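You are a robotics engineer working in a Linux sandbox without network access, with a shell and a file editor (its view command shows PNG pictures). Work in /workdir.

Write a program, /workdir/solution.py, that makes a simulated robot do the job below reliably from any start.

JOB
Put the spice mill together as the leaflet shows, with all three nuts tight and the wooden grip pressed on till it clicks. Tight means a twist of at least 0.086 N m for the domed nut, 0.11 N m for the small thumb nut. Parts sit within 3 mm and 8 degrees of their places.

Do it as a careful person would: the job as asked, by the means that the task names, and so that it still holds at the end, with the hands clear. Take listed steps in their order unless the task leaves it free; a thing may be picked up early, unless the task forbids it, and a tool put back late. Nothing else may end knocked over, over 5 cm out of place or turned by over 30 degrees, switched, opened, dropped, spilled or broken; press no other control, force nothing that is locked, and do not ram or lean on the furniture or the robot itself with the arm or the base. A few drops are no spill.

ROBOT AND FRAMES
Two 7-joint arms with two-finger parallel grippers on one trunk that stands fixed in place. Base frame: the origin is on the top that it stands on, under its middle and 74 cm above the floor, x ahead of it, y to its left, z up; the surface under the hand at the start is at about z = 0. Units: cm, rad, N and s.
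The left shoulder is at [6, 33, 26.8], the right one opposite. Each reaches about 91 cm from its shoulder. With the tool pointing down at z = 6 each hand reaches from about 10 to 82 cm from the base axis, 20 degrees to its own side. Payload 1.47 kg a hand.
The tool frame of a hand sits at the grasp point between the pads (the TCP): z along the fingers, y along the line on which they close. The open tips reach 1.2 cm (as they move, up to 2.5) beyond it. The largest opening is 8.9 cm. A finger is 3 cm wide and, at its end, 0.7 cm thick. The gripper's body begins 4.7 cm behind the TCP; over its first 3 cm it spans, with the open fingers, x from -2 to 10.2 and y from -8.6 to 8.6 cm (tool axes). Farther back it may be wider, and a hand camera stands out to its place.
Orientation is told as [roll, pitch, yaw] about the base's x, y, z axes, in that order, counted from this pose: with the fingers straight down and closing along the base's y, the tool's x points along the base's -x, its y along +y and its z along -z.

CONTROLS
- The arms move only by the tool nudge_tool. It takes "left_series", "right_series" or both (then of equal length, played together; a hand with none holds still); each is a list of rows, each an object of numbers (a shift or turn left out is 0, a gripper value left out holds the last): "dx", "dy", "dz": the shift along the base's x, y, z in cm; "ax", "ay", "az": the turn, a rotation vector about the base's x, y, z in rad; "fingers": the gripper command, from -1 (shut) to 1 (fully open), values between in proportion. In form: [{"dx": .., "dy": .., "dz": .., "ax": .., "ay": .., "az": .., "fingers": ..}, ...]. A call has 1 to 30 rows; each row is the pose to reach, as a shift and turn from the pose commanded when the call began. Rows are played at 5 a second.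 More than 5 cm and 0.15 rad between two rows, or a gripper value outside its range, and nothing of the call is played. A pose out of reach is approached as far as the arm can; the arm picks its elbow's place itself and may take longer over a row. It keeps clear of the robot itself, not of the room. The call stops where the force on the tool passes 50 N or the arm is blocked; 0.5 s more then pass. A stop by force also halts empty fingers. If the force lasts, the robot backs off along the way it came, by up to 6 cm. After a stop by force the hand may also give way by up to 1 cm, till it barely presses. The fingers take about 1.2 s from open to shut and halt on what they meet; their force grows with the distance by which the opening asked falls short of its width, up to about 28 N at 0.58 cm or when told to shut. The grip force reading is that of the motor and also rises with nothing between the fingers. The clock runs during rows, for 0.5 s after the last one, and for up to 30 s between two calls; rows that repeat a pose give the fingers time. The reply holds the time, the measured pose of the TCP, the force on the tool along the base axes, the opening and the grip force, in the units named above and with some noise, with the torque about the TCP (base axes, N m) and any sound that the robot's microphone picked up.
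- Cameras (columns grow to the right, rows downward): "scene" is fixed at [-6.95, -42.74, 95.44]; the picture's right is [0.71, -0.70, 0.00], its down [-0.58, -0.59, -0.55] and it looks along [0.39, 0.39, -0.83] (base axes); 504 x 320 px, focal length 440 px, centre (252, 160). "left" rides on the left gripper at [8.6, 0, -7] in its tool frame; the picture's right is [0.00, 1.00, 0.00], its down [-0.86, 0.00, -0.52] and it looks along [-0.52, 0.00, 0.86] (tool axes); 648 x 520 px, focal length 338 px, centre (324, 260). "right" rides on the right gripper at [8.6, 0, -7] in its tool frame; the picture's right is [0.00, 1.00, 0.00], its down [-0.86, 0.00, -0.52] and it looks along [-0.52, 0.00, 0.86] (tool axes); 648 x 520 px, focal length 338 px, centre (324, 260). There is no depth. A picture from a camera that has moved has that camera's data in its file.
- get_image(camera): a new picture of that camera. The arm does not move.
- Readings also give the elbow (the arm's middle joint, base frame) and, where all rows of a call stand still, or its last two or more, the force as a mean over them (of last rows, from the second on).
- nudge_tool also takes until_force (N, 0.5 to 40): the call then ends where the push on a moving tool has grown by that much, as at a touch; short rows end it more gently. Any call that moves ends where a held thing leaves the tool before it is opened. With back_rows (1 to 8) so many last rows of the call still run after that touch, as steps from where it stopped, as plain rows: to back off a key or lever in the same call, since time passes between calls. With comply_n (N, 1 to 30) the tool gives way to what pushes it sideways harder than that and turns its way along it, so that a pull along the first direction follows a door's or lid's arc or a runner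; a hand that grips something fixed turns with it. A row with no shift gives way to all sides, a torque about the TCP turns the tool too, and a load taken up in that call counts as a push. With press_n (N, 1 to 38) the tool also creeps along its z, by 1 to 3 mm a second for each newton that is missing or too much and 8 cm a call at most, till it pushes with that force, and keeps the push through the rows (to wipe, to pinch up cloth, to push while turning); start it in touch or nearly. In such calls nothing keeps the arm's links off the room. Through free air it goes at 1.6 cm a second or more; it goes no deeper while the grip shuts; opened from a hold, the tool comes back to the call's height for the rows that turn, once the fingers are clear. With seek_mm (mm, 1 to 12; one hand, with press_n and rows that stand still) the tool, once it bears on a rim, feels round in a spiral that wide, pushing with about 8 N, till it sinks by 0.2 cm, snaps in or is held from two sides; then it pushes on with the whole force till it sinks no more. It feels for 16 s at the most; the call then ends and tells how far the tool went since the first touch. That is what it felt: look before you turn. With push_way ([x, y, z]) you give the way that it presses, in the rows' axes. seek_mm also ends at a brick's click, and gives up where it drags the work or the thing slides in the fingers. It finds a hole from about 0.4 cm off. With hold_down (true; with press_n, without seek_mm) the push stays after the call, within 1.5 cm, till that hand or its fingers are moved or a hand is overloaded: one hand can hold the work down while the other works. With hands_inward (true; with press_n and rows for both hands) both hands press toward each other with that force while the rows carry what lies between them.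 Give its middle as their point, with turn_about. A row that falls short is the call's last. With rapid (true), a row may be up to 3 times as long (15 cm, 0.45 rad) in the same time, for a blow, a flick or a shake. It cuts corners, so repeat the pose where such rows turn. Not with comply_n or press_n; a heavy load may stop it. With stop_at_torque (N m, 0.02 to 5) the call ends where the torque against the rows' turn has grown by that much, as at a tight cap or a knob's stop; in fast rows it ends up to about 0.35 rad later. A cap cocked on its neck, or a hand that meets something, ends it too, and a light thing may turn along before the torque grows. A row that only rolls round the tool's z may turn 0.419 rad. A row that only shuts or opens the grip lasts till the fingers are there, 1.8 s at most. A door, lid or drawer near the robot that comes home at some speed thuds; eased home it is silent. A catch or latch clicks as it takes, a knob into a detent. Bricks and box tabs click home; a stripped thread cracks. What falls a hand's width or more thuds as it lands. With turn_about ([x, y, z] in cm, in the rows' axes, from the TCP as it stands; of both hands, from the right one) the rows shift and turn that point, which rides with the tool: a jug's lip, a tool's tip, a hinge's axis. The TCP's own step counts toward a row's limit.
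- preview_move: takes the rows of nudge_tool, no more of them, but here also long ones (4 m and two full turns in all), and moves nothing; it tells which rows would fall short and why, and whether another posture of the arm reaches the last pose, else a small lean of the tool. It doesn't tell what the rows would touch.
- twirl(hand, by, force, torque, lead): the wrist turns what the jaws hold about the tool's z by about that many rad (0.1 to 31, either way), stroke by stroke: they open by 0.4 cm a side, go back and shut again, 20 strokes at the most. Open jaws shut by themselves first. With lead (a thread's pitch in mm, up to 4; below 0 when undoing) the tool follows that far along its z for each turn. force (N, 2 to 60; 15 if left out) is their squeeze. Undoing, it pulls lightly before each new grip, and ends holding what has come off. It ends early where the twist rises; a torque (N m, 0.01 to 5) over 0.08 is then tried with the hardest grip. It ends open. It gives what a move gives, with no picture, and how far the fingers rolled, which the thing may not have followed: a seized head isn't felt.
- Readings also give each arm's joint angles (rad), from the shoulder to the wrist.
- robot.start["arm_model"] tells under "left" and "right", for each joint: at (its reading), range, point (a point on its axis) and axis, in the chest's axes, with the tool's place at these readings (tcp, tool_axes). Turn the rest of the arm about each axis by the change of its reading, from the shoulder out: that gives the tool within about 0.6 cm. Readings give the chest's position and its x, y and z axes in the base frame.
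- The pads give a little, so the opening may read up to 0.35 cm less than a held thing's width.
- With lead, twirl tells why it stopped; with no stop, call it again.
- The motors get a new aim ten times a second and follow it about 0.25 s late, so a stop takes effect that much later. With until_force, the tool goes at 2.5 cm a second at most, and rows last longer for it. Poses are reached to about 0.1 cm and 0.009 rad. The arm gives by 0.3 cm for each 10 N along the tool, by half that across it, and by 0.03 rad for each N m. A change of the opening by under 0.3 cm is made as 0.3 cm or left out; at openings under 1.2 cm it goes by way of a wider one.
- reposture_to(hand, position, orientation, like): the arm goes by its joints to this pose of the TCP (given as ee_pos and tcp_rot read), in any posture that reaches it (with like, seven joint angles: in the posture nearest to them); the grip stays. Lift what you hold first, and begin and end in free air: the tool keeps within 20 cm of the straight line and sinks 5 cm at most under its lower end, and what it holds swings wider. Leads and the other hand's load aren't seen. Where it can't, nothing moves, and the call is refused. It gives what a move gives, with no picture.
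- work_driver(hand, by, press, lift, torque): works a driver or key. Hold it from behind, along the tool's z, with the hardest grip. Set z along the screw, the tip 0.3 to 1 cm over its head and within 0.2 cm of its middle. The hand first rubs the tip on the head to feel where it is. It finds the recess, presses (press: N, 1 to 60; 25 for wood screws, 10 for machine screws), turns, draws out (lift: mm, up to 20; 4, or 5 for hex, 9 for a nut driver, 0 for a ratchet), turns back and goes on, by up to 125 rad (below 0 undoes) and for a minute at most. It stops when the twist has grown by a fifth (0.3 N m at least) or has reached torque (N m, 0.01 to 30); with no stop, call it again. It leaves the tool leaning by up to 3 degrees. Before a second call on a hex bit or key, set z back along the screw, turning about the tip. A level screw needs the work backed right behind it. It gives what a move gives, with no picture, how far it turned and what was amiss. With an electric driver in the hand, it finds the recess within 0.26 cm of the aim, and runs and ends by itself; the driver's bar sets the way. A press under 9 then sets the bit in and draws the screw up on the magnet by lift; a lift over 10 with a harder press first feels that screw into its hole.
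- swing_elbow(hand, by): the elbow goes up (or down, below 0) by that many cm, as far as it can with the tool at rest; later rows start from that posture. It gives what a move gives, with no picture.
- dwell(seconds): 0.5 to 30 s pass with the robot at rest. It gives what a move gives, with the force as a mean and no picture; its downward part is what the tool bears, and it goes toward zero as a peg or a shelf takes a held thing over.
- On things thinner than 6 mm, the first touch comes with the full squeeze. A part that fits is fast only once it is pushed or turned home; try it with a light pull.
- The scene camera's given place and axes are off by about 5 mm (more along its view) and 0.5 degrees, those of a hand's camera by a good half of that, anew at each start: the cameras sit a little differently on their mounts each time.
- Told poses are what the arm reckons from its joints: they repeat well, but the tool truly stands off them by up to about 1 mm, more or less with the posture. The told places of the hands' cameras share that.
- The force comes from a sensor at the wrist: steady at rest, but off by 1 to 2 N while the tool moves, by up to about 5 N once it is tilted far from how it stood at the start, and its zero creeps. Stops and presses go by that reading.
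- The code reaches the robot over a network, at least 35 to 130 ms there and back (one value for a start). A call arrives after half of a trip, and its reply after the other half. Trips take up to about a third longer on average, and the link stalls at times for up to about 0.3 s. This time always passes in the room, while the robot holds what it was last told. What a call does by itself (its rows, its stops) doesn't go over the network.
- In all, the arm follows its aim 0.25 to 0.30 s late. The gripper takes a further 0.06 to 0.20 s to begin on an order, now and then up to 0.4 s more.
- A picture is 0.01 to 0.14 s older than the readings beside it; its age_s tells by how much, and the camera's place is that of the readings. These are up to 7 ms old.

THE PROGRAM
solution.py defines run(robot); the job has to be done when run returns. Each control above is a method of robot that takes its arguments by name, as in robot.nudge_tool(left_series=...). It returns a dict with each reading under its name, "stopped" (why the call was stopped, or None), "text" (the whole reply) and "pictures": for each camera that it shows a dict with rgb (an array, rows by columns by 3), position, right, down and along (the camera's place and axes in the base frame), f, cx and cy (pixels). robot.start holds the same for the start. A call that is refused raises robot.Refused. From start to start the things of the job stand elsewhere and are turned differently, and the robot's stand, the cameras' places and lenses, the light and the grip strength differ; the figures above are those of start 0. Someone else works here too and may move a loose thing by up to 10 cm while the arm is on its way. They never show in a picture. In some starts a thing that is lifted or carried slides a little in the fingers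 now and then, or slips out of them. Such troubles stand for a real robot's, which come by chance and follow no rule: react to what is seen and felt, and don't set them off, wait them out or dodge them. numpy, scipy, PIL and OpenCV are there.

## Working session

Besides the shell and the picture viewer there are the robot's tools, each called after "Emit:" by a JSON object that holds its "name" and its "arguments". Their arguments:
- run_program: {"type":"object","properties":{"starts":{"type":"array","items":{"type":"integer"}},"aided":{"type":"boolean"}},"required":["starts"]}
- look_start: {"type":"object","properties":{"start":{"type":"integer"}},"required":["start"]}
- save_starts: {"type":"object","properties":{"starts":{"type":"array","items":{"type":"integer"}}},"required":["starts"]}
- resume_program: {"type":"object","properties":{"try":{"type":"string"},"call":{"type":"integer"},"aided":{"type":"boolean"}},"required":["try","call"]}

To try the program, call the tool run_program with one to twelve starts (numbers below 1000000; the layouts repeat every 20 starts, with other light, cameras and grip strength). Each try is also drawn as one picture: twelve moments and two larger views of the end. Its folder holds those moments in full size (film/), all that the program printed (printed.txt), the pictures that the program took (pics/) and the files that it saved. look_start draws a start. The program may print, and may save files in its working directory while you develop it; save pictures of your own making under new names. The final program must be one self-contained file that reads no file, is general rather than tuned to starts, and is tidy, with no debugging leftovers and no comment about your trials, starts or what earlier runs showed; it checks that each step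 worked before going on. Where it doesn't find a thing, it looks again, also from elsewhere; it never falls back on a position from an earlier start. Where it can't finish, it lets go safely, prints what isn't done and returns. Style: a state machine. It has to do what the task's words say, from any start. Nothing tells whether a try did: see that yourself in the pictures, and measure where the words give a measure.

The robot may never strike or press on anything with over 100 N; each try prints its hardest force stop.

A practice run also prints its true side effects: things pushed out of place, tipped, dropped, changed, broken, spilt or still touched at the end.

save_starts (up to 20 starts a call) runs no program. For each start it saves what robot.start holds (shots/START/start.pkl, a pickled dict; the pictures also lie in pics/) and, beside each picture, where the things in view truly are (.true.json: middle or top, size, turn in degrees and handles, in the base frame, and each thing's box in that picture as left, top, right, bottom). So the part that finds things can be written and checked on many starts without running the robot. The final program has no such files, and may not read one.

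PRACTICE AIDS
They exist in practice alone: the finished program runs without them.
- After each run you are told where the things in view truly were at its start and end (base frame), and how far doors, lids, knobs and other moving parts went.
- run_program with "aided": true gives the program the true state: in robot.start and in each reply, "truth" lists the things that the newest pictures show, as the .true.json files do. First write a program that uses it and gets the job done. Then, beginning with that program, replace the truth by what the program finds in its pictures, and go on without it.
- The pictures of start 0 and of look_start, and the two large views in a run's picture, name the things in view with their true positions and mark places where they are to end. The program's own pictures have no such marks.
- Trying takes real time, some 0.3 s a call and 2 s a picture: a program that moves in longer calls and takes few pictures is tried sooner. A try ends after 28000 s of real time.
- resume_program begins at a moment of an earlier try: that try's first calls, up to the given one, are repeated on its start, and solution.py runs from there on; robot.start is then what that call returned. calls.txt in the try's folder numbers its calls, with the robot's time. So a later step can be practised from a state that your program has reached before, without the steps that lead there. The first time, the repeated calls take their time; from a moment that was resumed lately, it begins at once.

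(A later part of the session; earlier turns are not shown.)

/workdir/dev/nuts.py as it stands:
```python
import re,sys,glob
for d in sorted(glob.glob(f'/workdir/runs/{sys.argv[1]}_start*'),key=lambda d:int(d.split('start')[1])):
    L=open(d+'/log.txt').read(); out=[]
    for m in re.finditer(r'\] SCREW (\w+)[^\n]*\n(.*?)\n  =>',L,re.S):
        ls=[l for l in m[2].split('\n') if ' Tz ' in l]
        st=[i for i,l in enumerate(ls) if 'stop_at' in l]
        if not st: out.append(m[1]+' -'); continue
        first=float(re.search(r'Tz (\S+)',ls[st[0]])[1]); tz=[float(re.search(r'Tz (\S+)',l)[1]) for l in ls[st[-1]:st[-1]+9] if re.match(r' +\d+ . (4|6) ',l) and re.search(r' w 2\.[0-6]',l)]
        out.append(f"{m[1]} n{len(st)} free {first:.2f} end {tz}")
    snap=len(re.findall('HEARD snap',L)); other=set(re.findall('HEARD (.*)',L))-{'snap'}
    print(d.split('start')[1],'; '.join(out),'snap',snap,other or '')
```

Emit:
{"name": "run_program", "arguments": {"starts": [152,153,154,155,156,157,158,159,160,161,162,166], "aided": false}}

```text
start 152: the program ran to its end; ended at 1894 s after 914 calls; force stops 0; side effects: none; picture: runs/038_start152/film.png
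truly, at the start (base frame, cm): spice mill box middle [30.5, 7.0, 4.8], turned 65.0 degrees; spice drawer middle [20.6, 25.5, 2.4], turned -90.0 degrees; mill spindle middle [36.5, 24.3, 7.4], turned -90.0 degrees; cone burr middle [35.9, 28.3, 1.8], turned 138.0 degrees; ring burr middle [36.5, 38.5, 1.8], turned -90.0 degrees; red hopper middle [23.0, 37.0, 3.3], turned 0.0 degrees; hopper cover middle [28.1, -26.8, 2.1], turned 105.0 degrees; spacer collar middle [27.4, -17.2, 1.3], turned -161.0 degrees; iron crank middle [42.6, -17.3, 1.8], turned -69.0 degrees; crank washer middle [17.5, -10.0, 2.0], turned -90.0 degrees; domed nut middle [32.1, -11.3, 1.9], turned 159.0 degrees; wooden crank grip middle [36.1, -29.5, 1.7], turned -117.0 degrees; spice mill leaflet middle [53.0, 16.0, 13.3], turned -90.0 degrees; crank board middle [27.5, -17.5, 1.3], turned -90.0 degrees; burr board middle [27.5, 31.5, 1.9], turned -90.0 degrees
truly, at the end (base frame, cm): spice mill box middle [30.7, 6.9, 4.8], turned -84.0 degrees; spice drawer middle [28.6, 6.7, 2.8], turned -84.0 degrees; ring burr middle [30.6, 6.9, 8.2], turned 97.0 degrees; red hopper middle [30.6, 7.0, 10.5], turned -84.0 degrees; hopper cover middle [30.6, 6.9, 13.7], turned 142.0 degrees; spacer collar middle [30.6, 7.0, 15.5], turned -120.0 degrees; iron crank middle [31.1, 2.8, 17.2], turned -83.0 degrees; crank washer middle [30.5, 6.9, 17.2], turned 144.0 degrees; small thumb nut middle [31.3, 0.1, 9.5], turned 20.0 degrees; small thumb nut middle [29.9, 13.7, 9.5], turned 2.0 degrees; domed nut middle [30.6, 6.9, 18.4], turned -114.0 degrees; wooden crank grip middle [31.6, -1.5, 18.4], turned 18.0 degrees; burr board middle [27.5, 31.5, 1.9], turned -90.0 degrees
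GRASP: the cover slipped out
START_THREAD: the domed nut did not find its thread
The spice mill is put together.

start 153: the program ran to its end; ended at 1589 s after 804 calls; force stops 0; side effects: none; picture: runs/038_start153/film.png
truly, at the start (base frame, cm): spice mill box middle [34.7, 2.3, 4.8], turned -175.0 degrees; spice drawer middle [25.6, 20.5, 2.4], turned -90.0 degrees; mill spindle middle [41.5, 19.3, 7.4], turned -90.0 degrees; cone burr middle [37.3, 16.0, 1.8], turned 125.0 degrees; ring burr middle [42.1, 31.6, 1.8], turned 12.0 degrees; red hopper middle [28.0, 32.0, 3.3], turned 0.0 degrees; hopper cover middle [36.2, -22.4, 2.1], turned 2.0 degrees; spacer collar middle [30.3, -10.9, 1.0], turned 43.0 degrees; iron crank middle [43.7, -13.8, 2.0], turned 14.0 degrees; crank washer middle [22.5, -15.0, 2.0], turned -90.0 degrees; small thumb nut middle [17.1, -23.3, 1.0], turned 116.0 degrees; small thumb nut middle [24.3, -37.4, 1.0], turned -122.0 degrees; domed nut middle [27.6, -24.3, 1.9], turned 159.0 degrees; wooden crank grip middle [35.2, -30.8, 2.1], turned -140.0 degrees; crank board middle [32.5, -22.5, 1.3], turned -90.0 degrees; spice mill leaflet middle [58.2, 12.5, 13.3], turned -89.0 degrees
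truly, at the end (base frame, cm): spice mill box middle [34.8, 1.8, 4.8], turned -82.0 degrees; spice drawer middle [32.7, 1.4, 2.8], turned -82.0 degrees; red hopper middle [34.7, 1.9, 10.5], turned -82.0 degrees; hopper cover middle [34.7, 1.8, 13.7], turned 3.0 degrees; spacer collar middle [34.7, 1.8, 15.5], turned 176.0 degrees; iron crank middle [35.4, -2.4, 17.2], turned -81.0 degrees; crank washer middle [34.7, 1.8, 17.2], turned 165.0 degrees; small thumb nut middle [33.7, 8.5, 9.5], turned 135.0 degrees; small thumb nut middle [35.6, -5.0, 9.5], turned -105.0 degrees; domed nut middle [34.8, 1.8, 18.5], turned -95.0 degrees; wooden crank grip middle [36.0, -6.6, 18.4], turned 114.0 degrees; burr board middle [32.5, 26.5, 1.9], turned -90.0 degrees
The spice mill is put together.

start 154: the program ran to its end; ended at 1559 s after 794 calls; force stops 0; side effects: none; picture: runs/038_start154/film.png
truly, at the start (base frame, cm): spice mill box middle [36.0, 2.7, 4.8], turned -86.0 degrees; spice drawer middle [25.6, 20.5, 2.4], turned -90.0 degrees; mill spindle middle [41.5, 19.3, 7.4], turned -90.0 degrees; cone burr middle [36.4, 18.2, 1.8], turned 45.0 degrees; ring burr middle [41.5, 33.5, 1.8], turned -90.0 degrees; red hopper middle [28.0, 32.0, 3.3], turned 0.0 degrees; hopper cover middle [33.0, -28.0, 2.1], turned -90.0 degrees; spacer collar middle [33.8, -11.0, 1.1], turned -74.0 degrees; iron crank middle [40.6, -19.5, 2.0], turned -25.0 degrees; crank washer middle [22.5, -15.0, 2.0], turned -90.0 degrees; small thumb nut middle [14.5, -23.6, 1.0], turned 135.0 degrees; small thumb nut middle [17.8, -38.4, 1.0], turned 73.0 degrees; domed nut middle [31.7, -20.8, 1.9], turned -138.0 degrees; wooden crank grip middle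 [39.1, -37.5, 1.3], turned -104.0 degrees; spice mill leaflet middle [58.1, 11.5, 13.3], turned -90.0 degrees; crank board middle [32.5, -22.5, 1.3], turned -90.0 degrees
truly, at the end (base frame, cm): spice mill box middle [36.0, 2.8, 4.8], turned -87.0 degrees; spice drawer middle [33.9, 2.6, 2.8], turned -87.0 degrees; ring burr middle [35.8, 2.8, 8.2], turned 93.0 degrees; red hopper middle [35.9, 2.8, 10.5], turned -87.0 degrees; hopper cover middle [35.9, 2.8, 13.7], turned -30.0 degrees; spacer collar middle [35.9, 2.8, 15.5], turned 111.0 degrees; iron crank middle [36.2, -1.5, 17.2], turned -85.0 degrees; crank washer middle [35.8, 2.8, 17.2], turned -73.0 degrees; small thumb nut middle [35.5, 9.6, 9.5], turned 179.0 degrees; small thumb nut middle [36.3, -4.0, 9.5], turned -32.0 degrees; domed nut middle [35.9, 2.7, 18.4], turned 149.0 degrees; wooden crank grip middle [36.6, -5.7, 18.3], turned -103.0 degrees; burr board middle [32.5, 26.5, 1.9], turned -90.0 degrees
SET_DOWN: refused: it found no way there; nothing moved
The spice mill is put together.

start 155: the program ran to its end; ended at 1416 s after 675 calls; force stops 0; side effects: none; picture: runs/038_start155/film.png
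truly, at the start (base frame, cm): spice mill box middle [38.5, 11.7, 4.8], turned -79.0 degrees; spice drawer middle [25.6, 30.5, 2.4], turned -90.0 degrees; mill spindle middle [41.5, 29.3, 7.4], turned -90.0 degrees; cone burr middle [34.7, 29.6, 1.8], turned 34.0 degrees; ring burr middle [41.7, 46.7, 1.8], turned 94.0 degrees; red hopper middle [28.0, 42.0, 3.3], turned 0.0 degrees; hopper cover middle [38.7, -23.8, 2.1], turned 59.0 degrees; spacer collar middle [32.3, -10.9, 1.3], turned -160.0 degrees; iron crank middle [41.3, -7.9, 2.4], turned -2.0 degrees; crank washer middle [22.5, -5.0, 2.0], turned -90.0 degrees; small thumb nut middle [26.9, -17.2, 1.8], turned 58.0 degrees; domed nut middle [47.5, -17.2, 1.5], turned 162.0 degrees; wooden crank grip middle [27.7, -6.7, 2.1], turned -110.0 degrees; spice mill leaflet middle [58.7, 19.5, 13.3], turned -90.0 degrees; crank board middle [32.5, -12.5, 1.3], turned -90.0 degrees; burr board middle [32.5, 36.5, 1.9], turned -90.0 degrees
truly, at the end (base frame, cm): spice mill box middle [38.6, 11.8, 4.8], turned -80.0 degrees; spice drawer middle [36.5, 11.5, 2.8], turned -80.0 degrees; mill spindle middle [38.4, 11.8, 11.5], turned 13.0 degrees; cone burr middle [38.4, 11.8, 8.2], turned 67.0 degrees; ring burr middle [38.5, 11.8, 8.2], turned -79.0 degrees; red hopper middle [38.4, 11.8, 10.5], turned -80.0 degrees; hopper cover middle [38.7, -23.8, 2.1], turned 59.0 degrees; spacer collar middle [32.3, -10.9, 1.3], turned -160.0 degrees; iron crank middle [41.3, -7.9, 2.4], turned -2.0 degrees; crank washer middle [22.5, -5.0, 2.0], turned -90.0 degrees; small thumb nut middle [26.9, -17.2, 1.8], turned 58.0 degrees; domed nut middle [47.5, -17.2, 1.5], turned 162.0 degrees; wooden crank grip middle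 [27.7, -6.7, 2.1], turned -110.0 degrees; burr board middle [32.5, 36.5, 1.9], turned -90.0 degrees
CARRY: the left hand was stopped: stopped in row 6 (left hand): the held thing left the tool; the commanded pose is now the measured one
CARRY: the drawer slipped out
GRASP: the fingers did not close on the drawer
CARRY: the cone slipped out
SET_DOWN: the right thumb nut slipped out
Not done: right thumb nut, left thumb nut, cover, collar, crank, washer, domed nut, grip.

start 156: the program ran to its end; ended at 1748 s after 871 calls; force stops 0; side effects: none; picture: runs/038_start156/film.png
truly, at the start (base frame, cm): spice mill box middle [32.0, 7.0, 4.8], turned -88.0 degrees; spice drawer middle [20.6, 25.5, 2.4], turned -90.0 degrees; mill spindle middle [36.5, 24.3, 7.4], turned -90.0 degrees; cone burr middle [31.6, 26.4, 1.8], turned 17.0 degrees; ring burr middle [37.9, 34.1, 1.8], turned -78.0 degrees; red hopper middle [23.0, 37.0, 3.3], turned 0.0 degrees; hopper cover middle [28.0, -23.0, 2.1], turned -90.0 degrees; spacer collar middle [33.1, -14.4, 1.3], turned 51.0 degrees; iron crank middle [32.7, -5.6, 1.8], turned -169.0 degrees; crank washer middle [17.5, -10.0, 2.0], turned -90.0 degrees; domed nut middle [23.1, -14.5, 1.9], turned -64.0 degrees; wooden crank grip middle [40.0, -28.0, 2.1], turned -121.0 degrees; spice mill leaflet middle [53.0, 16.0, 13.3], turned -89.0 degrees; crank board middle [27.5, -17.5, 1.3], turned -90.0 degrees; burr board middle [27.5, 31.5, 1.9], turned -90.0 degrees
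truly, at the end (base frame, cm): spice mill box middle [31.9, 6.9, 4.8], turned -88.0 degrees; spice drawer middle [29.8, 6.8, 2.8], turned -88.0 degrees; red hopper middle [31.7, 7.0, 10.5], turned -88.0 degrees; hopper cover middle [31.7, 7.0, 13.7], turned -50.0 degrees; spacer collar middle [31.7, 6.9, 15.5], turned 170.0 degrees; iron crank middle [32.0, 2.7, 17.2], turned -86.0 degrees; small thumb nut middle [32.1, 0.1, 9.5], turned 60.0 degrees; domed nut middle [31.7, 6.9, 18.5], turned 150.0 degrees; wooden crank grip middle [32.3, -1.6, 18.4], turned -44.0 degrees; burr board middle [27.5, 31.5, 1.9], turned -90.0 degrees
SET_DOWN: the drawer slipped out
INSERT: the crank does not go in
The spice mill is put together.

start 157: the program ran to its end; ended at 1899 s after 928 calls; force stops 0; side effects: none; picture: runs/038_start157/film.png
truly, at the start (base frame, cm): spice mill box middle [39.1, 0.5, 4.8], turned -83.0 degrees; spice drawer middle [25.6, 20.5, 2.4], turned -90.0 degrees; mill spindle middle [41.5, 19.3, 7.4], turned -90.0 degrees; cone burr middle [41.0, 23.8, 1.8], turned 8.0 degrees; ring burr middle [35.9, 15.6, 1.8], turned 96.0 degrees; red hopper middle [38.7, 35.4, 3.3], turned -171.0 degrees; hopper cover middle [33.1, -23.2, 2.1], turned -17.0 degrees; spacer collar middle [43.0, -34.0, 1.1], turned -176.0 degrees; iron crank middle [41.0, -13.1, 2.0], turned 8.0 degrees; crank washer middle [22.5, -15.0, 2.0], turned -90.0 degrees; small thumb nut middle [30.9, -32.0, 1.8], turned -159.0 degrees; domed nut middle [22.5, -20.5, 1.9], turned -90.0 degrees; wooden crank grip middle [45.0, -18.6, 2.1], turned -109.0 degrees; spice mill leaflet middle [58.4, 12.0, 13.3], turned -90.0 degrees; crank board middle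 [32.5, -22.5, 1.3], turned -90.0 degrees; burr board middle [32.5, 26.5, 1.9], turned -90.0 degrees
truly, at the end (base frame, cm): spice mill box middle [39.0, 0.4, 4.8], turned -83.0 degrees; spice drawer middle [36.9, 0.1, 2.8], turned -83.0 degrees; mill spindle middle [38.9, 0.4, 11.5], turned 157.0 degrees; red hopper middle [38.9, 0.5, 10.5], turned 98.0 degrees; hopper cover middle [39.0, 0.5, 13.7], turned -23.0 degrees; spacer collar middle [38.9, 0.5, 15.5], turned 133.0 degrees; iron crank middle [27.4, -4.6, 1.0], turned 60.0 degrees; crank washer middle [22.5, -15.0, 2.0], turned -90.0 degrees; small thumb nut middle [38.1, 7.1, 9.5], turned -122.0 degrees; small thumb nut middle [39.8, -6.4, 9.5], turned -163.0 degrees; domed nut middle [22.5, -20.5, 1.9], turned -90.0 degrees; wooden crank grip middle [45.0, -18.6, 2.1], turned -116.0 degrees; burr board middle [32.5, 26.5, 1.9], turned -90.0 degrees
GRASP: the left thumb nut slipped out
LINE_UP: the crank slipped out
GRASP: the fingers did not close on the crank
Not done: crank, washer, domed nut, grip.

start 158: the program ran to its end; ended at 1773 s after 906 calls; force stops 0; side effects: none; picture: runs/038_start158/film.png
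truly, at the start (base frame, cm): spice mill box middle [37.0, -18.2, 4.8], turned -91.0 degrees; spice drawer middle [25.6, 0.5, 2.4], turned -90.0 degrees; mill spindle middle [41.5, -0.7, 7.4], turned -90.0 degrees; cone burr middle [34.3, -5.3, 1.5], turned 91.0 degrees; ring burr middle [41.4, 15.9, 1.8], turned 68.0 degrees; red hopper middle [28.0, 12.0, 3.3], turned 0.0 degrees; hopper cover middle [27.7, -45.4, 2.1], turned 149.0 degrees; spacer collar middle [46.9, -53.2, 1.0], turned -149.0 degrees; iron crank middle [33.2, -31.8, 2.0], turned 166.0 degrees; crank washer middle [22.5, -35.0, 2.0], turned -90.0 degrees; small thumb nut middle [11.9, -44.6, 1.0], turned 56.0 degrees; small thumb nut middle [7.8, -54.3, 1.0], turned 122.0 degrees; domed nut middle [41.9, -51.4, 1.9], turned 49.0 degrees; wooden crank grip middle [37.9, -39.4, 2.1], turned 82.0 degrees; spice mill leaflet middle [58.0, -9.0, 13.3], turned -90.0 degrees; burr board middle [32.5, 6.5, 1.9], turned -90.0 degrees
truly, at the end (base frame, cm): spice mill box middle [37.2, -18.2, 4.8], turned -92.0 degrees; spice drawer middle [35.1, -18.1, 2.8], turned -92.0 degrees; red hopper middle [37.1, -18.1, 10.5], turned 88.0 degrees; hopper cover middle [37.1, -18.2, 13.7], turned -160.0 degrees; spacer collar middle [37.1, -18.1, 15.5], turned 69.0 degrees; iron crank middle [37.0, -22.4, 17.2], turned -91.0 degrees; crank washer middle [37.0, -18.1, 17.2], turned -75.0 degrees; small thumb nut middle [36.8, -25.0, 9.5], turned 84.0 degrees; small thumb nut middle [37.3, -11.4, 9.5], turned 146.0 degrees; domed nut middle [37.1, -18.2, 18.4], turned -130.0 degrees; wooden crank grip middle [37.0, -26.7, 18.4], turned 10.0 degrees; crank board middle [32.5, -42.5, 1.3], turned -90.0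 degrees
CARRY: the hopper slipped out
CARRY: the left thumb nut slipped out
SET_DOWN: the left thumb nut slipped out
CARRY: the collar slipped out
The spice mill is put together.

start 159: the program ran to its end; ended at 1630 s after 814 calls; force stops 0; side effects: none; picture: runs/038_start159/film.png
truly, at the start (base frame, cm): spice mill box middle [33.7, 4.7, 4.8], turned -86.0 degrees; spice drawer middle [20.6, 25.5, 2.4], turned -90.0 degrees; mill spindle middle [36.5, 24.3, 7.4], turned -90.0 degrees; cone burr middle [33.3, 28.3, 1.8], turned -53.0 degrees; ring burr middle [37.7, 39.0, 1.8], turned 175.0 degrees; red hopper middle [23.0, 37.0, 3.3], turned 0.0 degrees; hopper cover middle [29.9, -19.1, 2.1], turned 87.0 degrees; spacer collar middle [32.1, -27.9, 1.3], turned 3.0 degrees; iron crank middle [43.0, -19.0, 1.8], turned -46.0 degrees; crank washer middle [17.5, -10.0, 2.0], turned -90.0 degrees; small thumb nut middle [12.7, -16.3, 1.0], turned 56.0 degrees; small thumb nut middle [8.8, -21.1, 1.0], turned -160.0 degrees; domed nut middle [17.5, -15.5, 1.9], turned -90.0 degrees; wooden crank grip middle [22.6, -13.5, 2.1], turned -123.0 degrees; spice mill leaflet middle [53.4, 12.2, 13.3], turned -91.0 degrees; crank board middle [27.5, -17.5, 1.3], turned -90.0 degrees
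truly, at the end (base frame, cm): spice mill box middle [33.7, 4.7, 4.8], turned -86.0 degrees; spice drawer middle [31.6, 4.5, 2.8], turned -86.0 degrees; red hopper middle [33.6, 4.7, 10.5], turned -86.0 degrees; hopper cover middle [33.6, 4.7, 13.7], turned 116.0 degrees; spacer collar middle [33.6, 4.7, 15.5], turned 54.0 degrees; iron crank middle [34.1, 0.5, 17.2], turned -84.0 degrees; crank washer middle [33.6, 4.7, 17.2], turned -120.0 degrees; small thumb nut middle [34.1, -2.1, 9.5], turned 68.0 degrees; small thumb nut middle [33.2, 11.4, 9.5], turned -97.0 degrees; domed nut middle [33.6, 4.7, 18.4], turned 130.0 degrees; wooden crank grip middle [34.5, -3.8, 18.4], turned -40.0 degrees; burr board middle [27.5, 31.5, 1.9], turned -90.0 degrees
The spice mill is put together.

start 160: the program ran to its end; ended at 1568 s after 804 calls; force stops 0; side effects: none; picture: runs/038_start160/film.png
truly, at the start (base frame, cm): spice mill box middle [38.5, 3.7, 4.8], turned -88.0 degrees; spice drawer middle [25.6, 20.5, 2.4], turned -90.0 degrees; mill spindle middle [41.5, 19.3, 7.4], turned -90.0 degrees; cone burr middle [43.4, 24.7, 1.8], turned 61.0 degrees; ring burr middle [43.9, 38.1, 1.6], turned 84.0 degrees; red hopper middle [28.0, 32.0, 3.3], turned 0.0 degrees; hopper cover middle [33.4, -34.5, 1.9], turned 5.0 degrees; spacer collar middle [27.6, -20.4, 1.3], turned 171.0 degrees; iron crank middle [45.0, -28.3, 2.0], turned -2.0 degrees; crank washer middle [22.5, -15.0, 2.0], turned -90.0 degrees; small thumb nut middle [22.5, -25.8, 1.8], turned -90.0 degrees; small thumb nut middle [26.2, -29.9, 1.8], turned 74.0 degrees; domed nut middle [47.4, -16.2, 1.6], turned -80.0 degrees; wooden crank grip middle [44.2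, -35.5, 1.3], turned -98.0 degrees; spice mill leaflet middle [58.4, 9.3, 13.3], turned -91.0 degrees; crank board middle [32.5, -22.5, 1.3], turned -90.0 degrees
truly, at the end (base frame, cm): spice mill box middle [38.5, 3.7, 4.8], turned -87.0 degrees; spice drawer middle [36.4, 3.5, 2.8], turned -87.0 degrees; ring burr middle [38.5, 3.7, 8.2], turned 93.0 degrees; red hopper middle [38.4, 3.8, 10.5], turned -87.0 degrees; hopper cover middle [38.4, 3.7, 13.7], turned 51.0 degrees; spacer collar middle [38.4, 3.7, 15.5], turned -158.0 degrees; iron crank middle [38.7, -0.5, 17.2], turned -87.0 degrees; crank washer middle [38.5, 3.8, 17.2], turned -99.0 degrees; small thumb nut middle [38.1, 10.5, 9.5], turned 33.0 degrees; small thumb nut middle [38.8, -3.1, 9.5], turned -78.0 degrees; domed nut middle [38.5, 3.7, 18.4], turned -149.0 degrees; wooden crank grip middle [39.0, -4.8, 18.4], turned 151.0 degrees; burr board middle [32.5, 26.5, 1.9], turned -90.0 degrees
PRESS_ON: the right hand was stopped: stopped in row 4 (right hand): the held thing left the tool; the commanded pose is now the measured one
The spice mill is put together.

start 161: the program ran to its end; ended at 1564 s after 796 calls; force stops 0; side effects: none; picture: runs/038_start161/film.png
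truly, at the start (base frame, cm): spice mill box middle [38.3, 11.4, 4.8], turned -100.0 degrees; spice drawer middle [25.6, 30.5, 2.4], turned -90.0 degrees; mill spindle middle [41.5, 29.3, 7.4], turned -90.0 degrees; cone burr middle [45.3, 33.0, 1.8], turned -178.0 degrees; ring burr middle [42.5, 46.2, 1.8], turned 88.0 degrees; red hopper middle [28.0, 42.0, 3.3], turned 0.0 degrees; hopper cover middle [35.4, -13.8, 2.1], turned -176.0 degrees; spacer collar middle [33.0, -2.3, 1.3], turned 93.0 degrees; iron crank middle [46.3, -4.0, 2.1], turned -170.0 degrees; crank washer middle [22.5, -5.0, 2.0], turned -90.0 degrees; small thumb nut middle [25.6, -14.8, 1.8], turned 22.0 degrees; domed nut middle [37.5, -24.7, 1.5], turned 10.0 degrees; wooden crank grip middle [45.4, -17.1, 2.1], turned -20.0 degrees; crank board middle [32.5, -12.5, 1.3], turned -90.0 degrees; spice mill leaflet middle [58.0, 21.0, 13.3], turned -90.0 degrees; burr board middle [32.5, 36.5, 1.9], turned -90.0 degrees
truly, at the end (base frame, cm): spice mill box middle [38.2, 11.3, 4.8], turned -100.0 degrees; spice drawer middle [36.1, 11.6, 2.8], turned -100.0 degrees; red hopper middle [38.2, 11.4, 10.5], turned -101.0 degrees; hopper cover middle [38.2, 11.3, 13.7], turned 98.0 degrees; spacer collar middle [38.2, 11.3, 15.5], turned -111.0 degrees; iron crank middle [37.5, 7.2, 17.2], turned -99.0 degrees; small thumb nut middle [36.9, 4.6, 9.5], turned -149.0 degrees; domed nut middle [38.2, 11.3, 18.5], turned -172.0 degrees; wooden crank grip middle [36.8, 2.9, 18.4], turned 7.0 degrees; burr board middle [32.5, 36.5, 1.9], turned -90.0 degrees
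GRASP: the fingers did not close on the right thumb nut
PRESS_ON: the left hand was stopped: stopped in row 4 (left hand): the held thing left the tool; the commanded pose is now the measured one
The spice mill is put together.

start 162: the program ran to its end; ended at 1430 s after 736 calls; force stops 0; side effects: none; picture: runs/038_start162/film.png
truly, at the start (base frame, cm): spice mill box middle [35.0, 10.1, 4.8], turned -93.0 degrees; spice drawer middle [25.6, 30.5, 2.4], turned -90.0 degrees; mill spindle middle [41.5, 29.3, 7.4], turned -90.0 degrees; cone burr middle [35.6, 30.1, 1.8], turned 75.0 degrees; ring burr middle [41.3, 39.2, 1.8], turned -50.0 degrees; red hopper middle [28.0, 42.0, 3.3], turned 0.0 degrees; hopper cover middle [32.4, -13.2, 2.1], turned 88.0 degrees; spacer collar middle [46.9, -23.3, 1.0], turned 27.0 degrees; iron crank middle [39.5, -12.8, 2.3], turned -99.0 degrees; crank washer middle [22.5, -5.0, 2.0], turned -90.0 degrees; small thumb nut middle [16.7, -15.2, 1.0], turned -11.0 degrees; small thumb nut middle [24.8, -26.0, 1.0], turned -133.0 degrees; domed nut middle [34.9, -23.4, 1.9], turned 36.0 degrees; wooden crank grip middle [51.6, -14.7, 1.3], turned -178.0 degrees; spice mill leaflet middle [58.0, 21.0, 13.3], turned -90.0 degrees; crank board middle [32.5, -12.5, 1.3], turned -90.0 degrees
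truly, at the end (base frame, cm): spice mill box middle [35.3, 10.1, 4.8], turned -93.0 degrees; spice drawer middle [33.2, 10.3, 2.8], turned -93.0 degrees; red hopper middle [35.2, 10.2, 10.5], turned 87.0 degrees; hopper cover middle [35.2, 10.2, 13.7], turned -1.0 degrees; iron crank middle [35.1, 5.9, 17.2], turned -92.0 degrees; small thumb nut middle [34.8, 3.4, 9.5], turned -158.0 degrees; small thumb nut middle [35.6, 16.9, 9.5], turned -3.0 degrees; domed nut middle [35.2, 10.1, 18.4], turned 11.0 degrees; wooden crank grip middle [34.9, 1.6, 18.4], turned -110.0 degrees; burr board middle [32.5, 36.5, 1.9], turned -90.0 degrees
The spice mill is put together.

start 166: the program ran to its end; ended at 1540 s after 755 calls; force stops 0; side effects: none; picture: runs/038_start166/film.png
truly, at the start (base frame, cm): spice mill box middle [37.9, 13.8, 4.8], turned -88.0 degrees; spice drawer middle [25.6, 30.5, 2.4], turned -90.0 degrees; mill spindle middle [41.5, 29.3, 7.4], turned -90.0 degrees; cone burr middle [44.0, 35.7, 1.8], turned 35.0 degrees; ring burr middle [43.3, 43.1, 1.8], turned -90.0 degrees; red hopper middle [28.0, 42.0, 3.3], turned 0.0 degrees; hopper cover middle [31.3, -2.9, 2.1], turned -5.0 degrees; spacer collar middle [44.0, -15.3, 1.3], turned 0.0 degrees; iron crank middle [44.8, -21.6, 2.0], turned -29.0 degrees; small thumb nut middle [31.1, -30.5, 1.0], turned 142.0 degrees; domed nut middle [22.5, -10.5, 1.9], turned -90.0 degrees; wooden crank grip middle [41.9, -2.0, 2.1], turned 144.0 degrees; spice mill leaflet middle [58.0, 21.0, 13.3], turned -90.0 degrees; crank board middle [32.5, -12.5, 1.3], turned -90.0 degrees; burr board middle [32.5, 36.5, 1.9], turned -90.0 degrees
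truly, at the end (base frame, cm): spice mill box middle [37.9, 13.8, 4.8], turned -88.0 degrees; spice drawer middle [35.8, 13.7, 2.8], turned -88.0 degrees; red hopper middle [37.8, 13.9, 10.5], turned -88.0 degrees; hopper cover middle [37.8, 13.8, 13.7], turned 9.0 degrees; iron crank middle [38.0, 9.6, 17.2], turned -87.0 degrees; small thumb nut middle [38.0, 7.0, 9.5], turned 21.0 degrees; domed nut middle [37.8, 13.8, 18.4], turned 48.0 degrees; wooden crank grip middle [38.2, 5.3, 18.4], turned -76.0 degrees; burr board middle [32.5, 36.5, 1.9], turned -90.0 degrees
CARRY: the ring slipped out
The spice mill is put together.
```

```bash
cd /workdir; diff -rq src old/src038; python dev/nuts.py 038 | cut -c1-220; echo; awk '/FIND right thumb nut/{f=1} f' runs/038_start155/log.txt | grep -av " pic " | grep -a "=>\|STOP\|HEARD" | cut -c1-170 | head -60
```

```text
152 right n18 free 0.02 end [-0.05, 0.09, 0.12, 0.1, 0.09, 0.08, 0.19]; left n18 free 0.04 end [-0.08, 0.13, 0.14, 0.09, 0.19]; domed n18 free 0.04 end [-0.09, 0.04, 0.2] snap 1 
153 right n18 free 0.00 end [-0.14, 0.11, 0.1, 0.1, 0.1, 0.22]; left n18 free 0.04 end [-0.11, 0.1, 0.07, 0.18, 0.13, 0.1, 0.15, 0.09, 0.19]; domed n18 free -0.01 end [-0.14, 0.0, 0.16] snap 1 
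154 right n18 free 0.03 end [-0.1, 0.07, 0.11, 0.18]; left n18 free 0.03 end [-0.05, 0.11, 0.04, 0.05, 0.06, 0.2]; domed n18 free 0.02 end [-0.13, 0.01, 0.18] snap 1 
155  snap 0 {'thud'}
156 right n18 free 0.01 end [-0.18, 0.17]; left n18 free 0.01 end [-0.11, 0.04, 0.04, 0.04, 0.17]; domed n18 free 0.02 end [-0.13, 0.01, 0.19] snap 1 {'thud'}
157 right n18 free -0.01 end [0.02, 0.02, 0.02, 0.04, 0.06, 0.11, 0.09, 0.2]; left n19 free -0.03 end [-0.21, 0.01, 0.07, 0.08, 0.18] snap 0 
158 right n18 free 0.02 end [-0.07, 0.04, 0.03, 0.08, 0.19]; left n19 free 0.01 end [-0.02, 0.09, 0.07, 0.16, 0.15, 0.2]; domed n18 free -0.01 end [-0.11, -0.02, 0.12, 0.11, 0.13] snap 1 {'thud'}
159 right n18 free -0.01 end [-0.23, 0.09, 0.16]; left n18 free -0.01 end [0.02, 0.09, 0.06, 0.03, 0.06, 0.06, 0.07, 0.23]; domed n18 free 0.00 end [-0.11, -0.02, 0.14] snap 1 
160 right n18 free -0.01 end [-0.15, 0.14, 0.19]; left n18 free 0.01 end [-0.09, 0.14, 0.1, 0.17, 0.2]; domed n18 free -0.01 end [-0.14, -0.01, 0.16] snap 1 
161 right n19 free 0.00 end [-0.03, 0.05, 0.04, 0.03, 0.07, 0.12, 0.11, 0.1, 0.16]; left n18 free -0.03 end [-0.09, 0.12, 0.19]; domed n19 free 0.02 end [-0.09, 0.0, 0.16] snap 1 
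162 right n18 free 0.01 end [-0.05, 0.05, 0.06, 0.14, 0.15, 0.28]; left n18 free 0.02 end [-0.12, 0.1, 0.08, 0.17, 0.19]; domed n18 free 0.00 end [-0.09, -0.02, 0.19] snap 1 
166 right n18 free 0.04 end [0.08, 0.11, 0.11, 0.07, 0.16, 0.13, 0.13, 0.16, 0.21]; left n18 free 0.02 end [-0.12, 0.08, 0.15, 0.22]; domed n18 free 0.03 end [-0.08, 0.02, 0.18] snap 1 {'thud'}

  => CHOOSE cpu 2.2 right thumb nut at [ 10.57 -14.25   1.  ] tilt 0 yaw 0
  => GRASP cpu 3.0 right seat False cost 0.9 x 0.0 lean -0.39 aside 0 depth 0.6 open 3.9 drop 0.00
  => SET_DOWN cpu 0.1 right thumb nut at [ 10.53 -14.24   4.51] tilt 0 yaw 0
    347 r 13  p 10.98,-13.79,33.95 r 0.00,-0.39,-2.35 w 0.00 F -0.6,-1.5,-0.8 Tz -0.020 STOP stopped in row 12 (right hand): the held thing left the tool HEARD thud
  => TROUBLE the right thumb nut slipped out cpu 0.0 right thumb nut at [ 10.5  -14.27  31.67] tilt 0 yaw 0
  => FIND cpu 0.0 right thumb nut at [ 10.5  -14.27  31.67] tilt 0 yaw 0
  => SEARCH cpu 0.8 right thumb nut: unknown
  => FIND cpu 4.5 right thumb nut: unknown
  => SEARCH cpu 0.0 right thumb nut: unknown
  => FIND cpu 33.6 right thumb nut at [49.33 34.    2.17] tilt 99 yaw 141
  => SEARCH cpu 0.9 right thumb nut: unknown
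  => FIND cpu 23.7 right thumb nut at [49.29 32.53  1.96] tilt 110 yaw 140
  => SEARCH cpu 0.9 right thumb nut: unknown
  => FIND cpu 5.7 right thumb nut at [48.95 33.05  2.33] tilt 102 yaw 173
  => SEARCH cpu 0.9 right thumb nut: unknown
  => FIND cpu 8.4 right thumb nut at [49.14 27.71  1.64] tilt 113 yaw -137
  => SEARCH cpu 0.9 right thumb nut: unknown
  => FIND cpu 27.3 right thumb nut at [49.43 22.72  2.03] tilt 104 yaw 129
  => SEARCH cpu 0.9 right thumb nut: unknown
  => FIND cpu 6.3 right thumb nut: unknown
  => SEARCH cpu 0.0 right thumb nut: unknown
  => FIND cpu 29.9 right thumb nut: unknown
  => SEARCH cpu 0.0 right thumb nut: unknown
  => FIND cpu 26.6 right thumb nut: unknown
  => SEARCH cpu 0.0 right thumb nut: unknown
  => FIND cpu 5.8 right thumb nut: unknown
  => SEARCH cpu 0.0 right thumb nut: unknown
```

```bash
cd /workdir; awk '/FIND crank/{f=1} f' runs/038_start157/log.txt | grep -av " pic " | grep -a "^\[\|=>\|STOP\|HEARD" | cut -c1-170 | head -90
```

```text
[527 1037s] FIND crank
  => CHOOSE cpu 2.6 crank at [ 41.03 -13.05   2.17] tilt 0 yaw 7
[534 1047s] CHOOSE crank
  => GRASP cpu 1.9 right seat True cost 1.1 x 0.0 lean 0.00 aside 0 depth 0.15 open 4.0 drop 0.00
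[534 1047s] GRASP crank
  => CARRY cpu 0.1 crank at [ 40.99 -13.1    5.68] tilt 1 yaw 7
[541 1066s] CARRY crank
  => LINE_UP cpu 1.4 crank at [39.54 -3.77 22.94] tilt 0 yaw -83
[548 1080s] LINE_UP crank
    556 r 3 until_force=20 p 38.89,0.41,22.01 r 0.00,-0.00,-0.53 w 0.00 F -0.4,0.5,-0.3 Tz -0.040 STOP stopped in row 2 (right hand): the held thing left the tool;
  => TROUBLE the crank slipped out cpu 1.3 crank at [36.78 -3.14 20.  ] tilt 0 yaw -121
[556 1089s] RECOVER crank
  => FIND cpu 0.0 crank at [36.78 -3.14 20.  ] tilt 0 yaw -121
[558 1093s] FIND crank
  => SEARCH cpu 2.1 crank: unknown
[563 1103s] SEARCH crank
  => FIND cpu 6.8 crank at [28.69 -5.2   2.39] tilt 44 yaw 54
[571 1114s] FIND crank
  => SEARCH cpu 5.0 crank: unknown
[577 1132s] SEARCH crank
  => FIND cpu 28.9 crank: unknown
[623 1209s] FIND crank
  => SEARCH cpu 0.0 crank: unknown
[623 1209s] SEARCH crank
  => FIND cpu 20.5 crank at [27.94 -5.76  1.54] tilt 22 yaw -128
[666 1291s] FIND crank
  => SEARCH cpu 2.6 crank: unknown
[670 1317s] SEARCH crank
  => FIND cpu 6.0 crank at [48.94 -2.68  2.18] tilt 159 yaw -90
[678 1333s] FIND crank
  => SEARCH cpu 4.9 crank: unknown
[688 1355s] SEARCH crank
  => FIND cpu 34.5 crank at [28.13 -5.03  1.77] tilt 39 yaw 53
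[734 1439s] FIND crank
  => SEARCH cpu 2.7 crank: unknown
[738 1468s] SEARCH crank
  => FIND cpu 25.9 crank: unknown
[782 1543s] FIND crank
  => SEARCH cpu 0.0 crank: unknown
[782 1543s] SEARCH crank
  => FIND cpu 7.9 crank at [28.3  -5.1   1.48] tilt 44 yaw 52
[790 1581s] FIND crank
  => SEARCH cpu 7.4 crank: unknown
[797 1600s] SEARCH crank
  => FIND cpu 34.1 crank at [27.9  -5.75  1.45] tilt 35 yaw -128
[840 1683s] FIND crank
  => SEARCH cpu 2.7 crank: unknown
[844 1713s] SEARCH crank
  => FIND cpu 25.1 crank at [28.12 -5.03  1.64] tilt 42 yaw 54
[889 1784s] FIND crank
  => CHOOSE cpu 6.3 crank at [28.2  -4.98  0.96] tilt 90 yaw 51
[895 1820s] CHOOSE crank
  => GRASP cpu 2.1 left seat False cost 3.1 x 0.0 SNATCH open 3.4 drop 0.00
[895 1820s] GRASP crank
  => TROUBLE the fingers did not close on the crank cpu 0.2 crank at [28.18 -4.97  0.98] tilt 90 yaw 51
[906 1847s] RECOVER crank
  => FIND cpu 0.0 crank at [28.18 -4.97  0.98] tilt 90 yaw 51
[908 1851s] FIND crank
  => SEARCH cpu 6.6 crank: unknown
[917 1868s] SEARCH crank
  => FIND cpu 7.6 crank: unknown
[925 1886s] FIND crank
  => SEARCH cpu 0.0 crank: unknown
```

```bash
cd /workdir && ls && ls runs | tail -15 && wc -l src/*.py && ls runs/038_start155 runs/038_start157 | head -60
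```

```text
dev
m1.png
m2.png
m3.png
old
pics
runs
shots
solution.py
src
start0
035_start141
036_start141
037_start141
038_start152
038_start153
038_start154
038_start155
038_start156
038_start157
038_start158
038_start159
038_start160
038_start161
038_start162
038_start166
   270 src/10_shapes.py
    74 src/20_parts.py
   181 src/30_vision.py
   155 src/40_body.py
   176 src/50_search.py
   273 src/60_bench.py
   295 src/70_hands.py
   328 src/80_plans.py
   628 src/90_job.py
   141 src/debug.py
    17 src/gather.py
  2538 total
runs/038_start155:
calls.txt
film
film.png
log.txt
pics
printed.txt
snap_138.pkl
snap_182.pkl
snap_239.pkl
snap_283.pkl
snap_29.pkl
snap_331.pkl
solution.py
tape.pkl

runs/038_start157:
calls.txt
film
film.png
log.txt
pics
printed.txt
snap_116.pkl
snap_153.pkl
snap_200.pkl
snap_242.pkl
snap_29.pkl
snap_330.pkl
snap_448.pkl
snap_488.pkl
snap_527.pkl
snap_75.pkl
solution.py
tape.pkl
```

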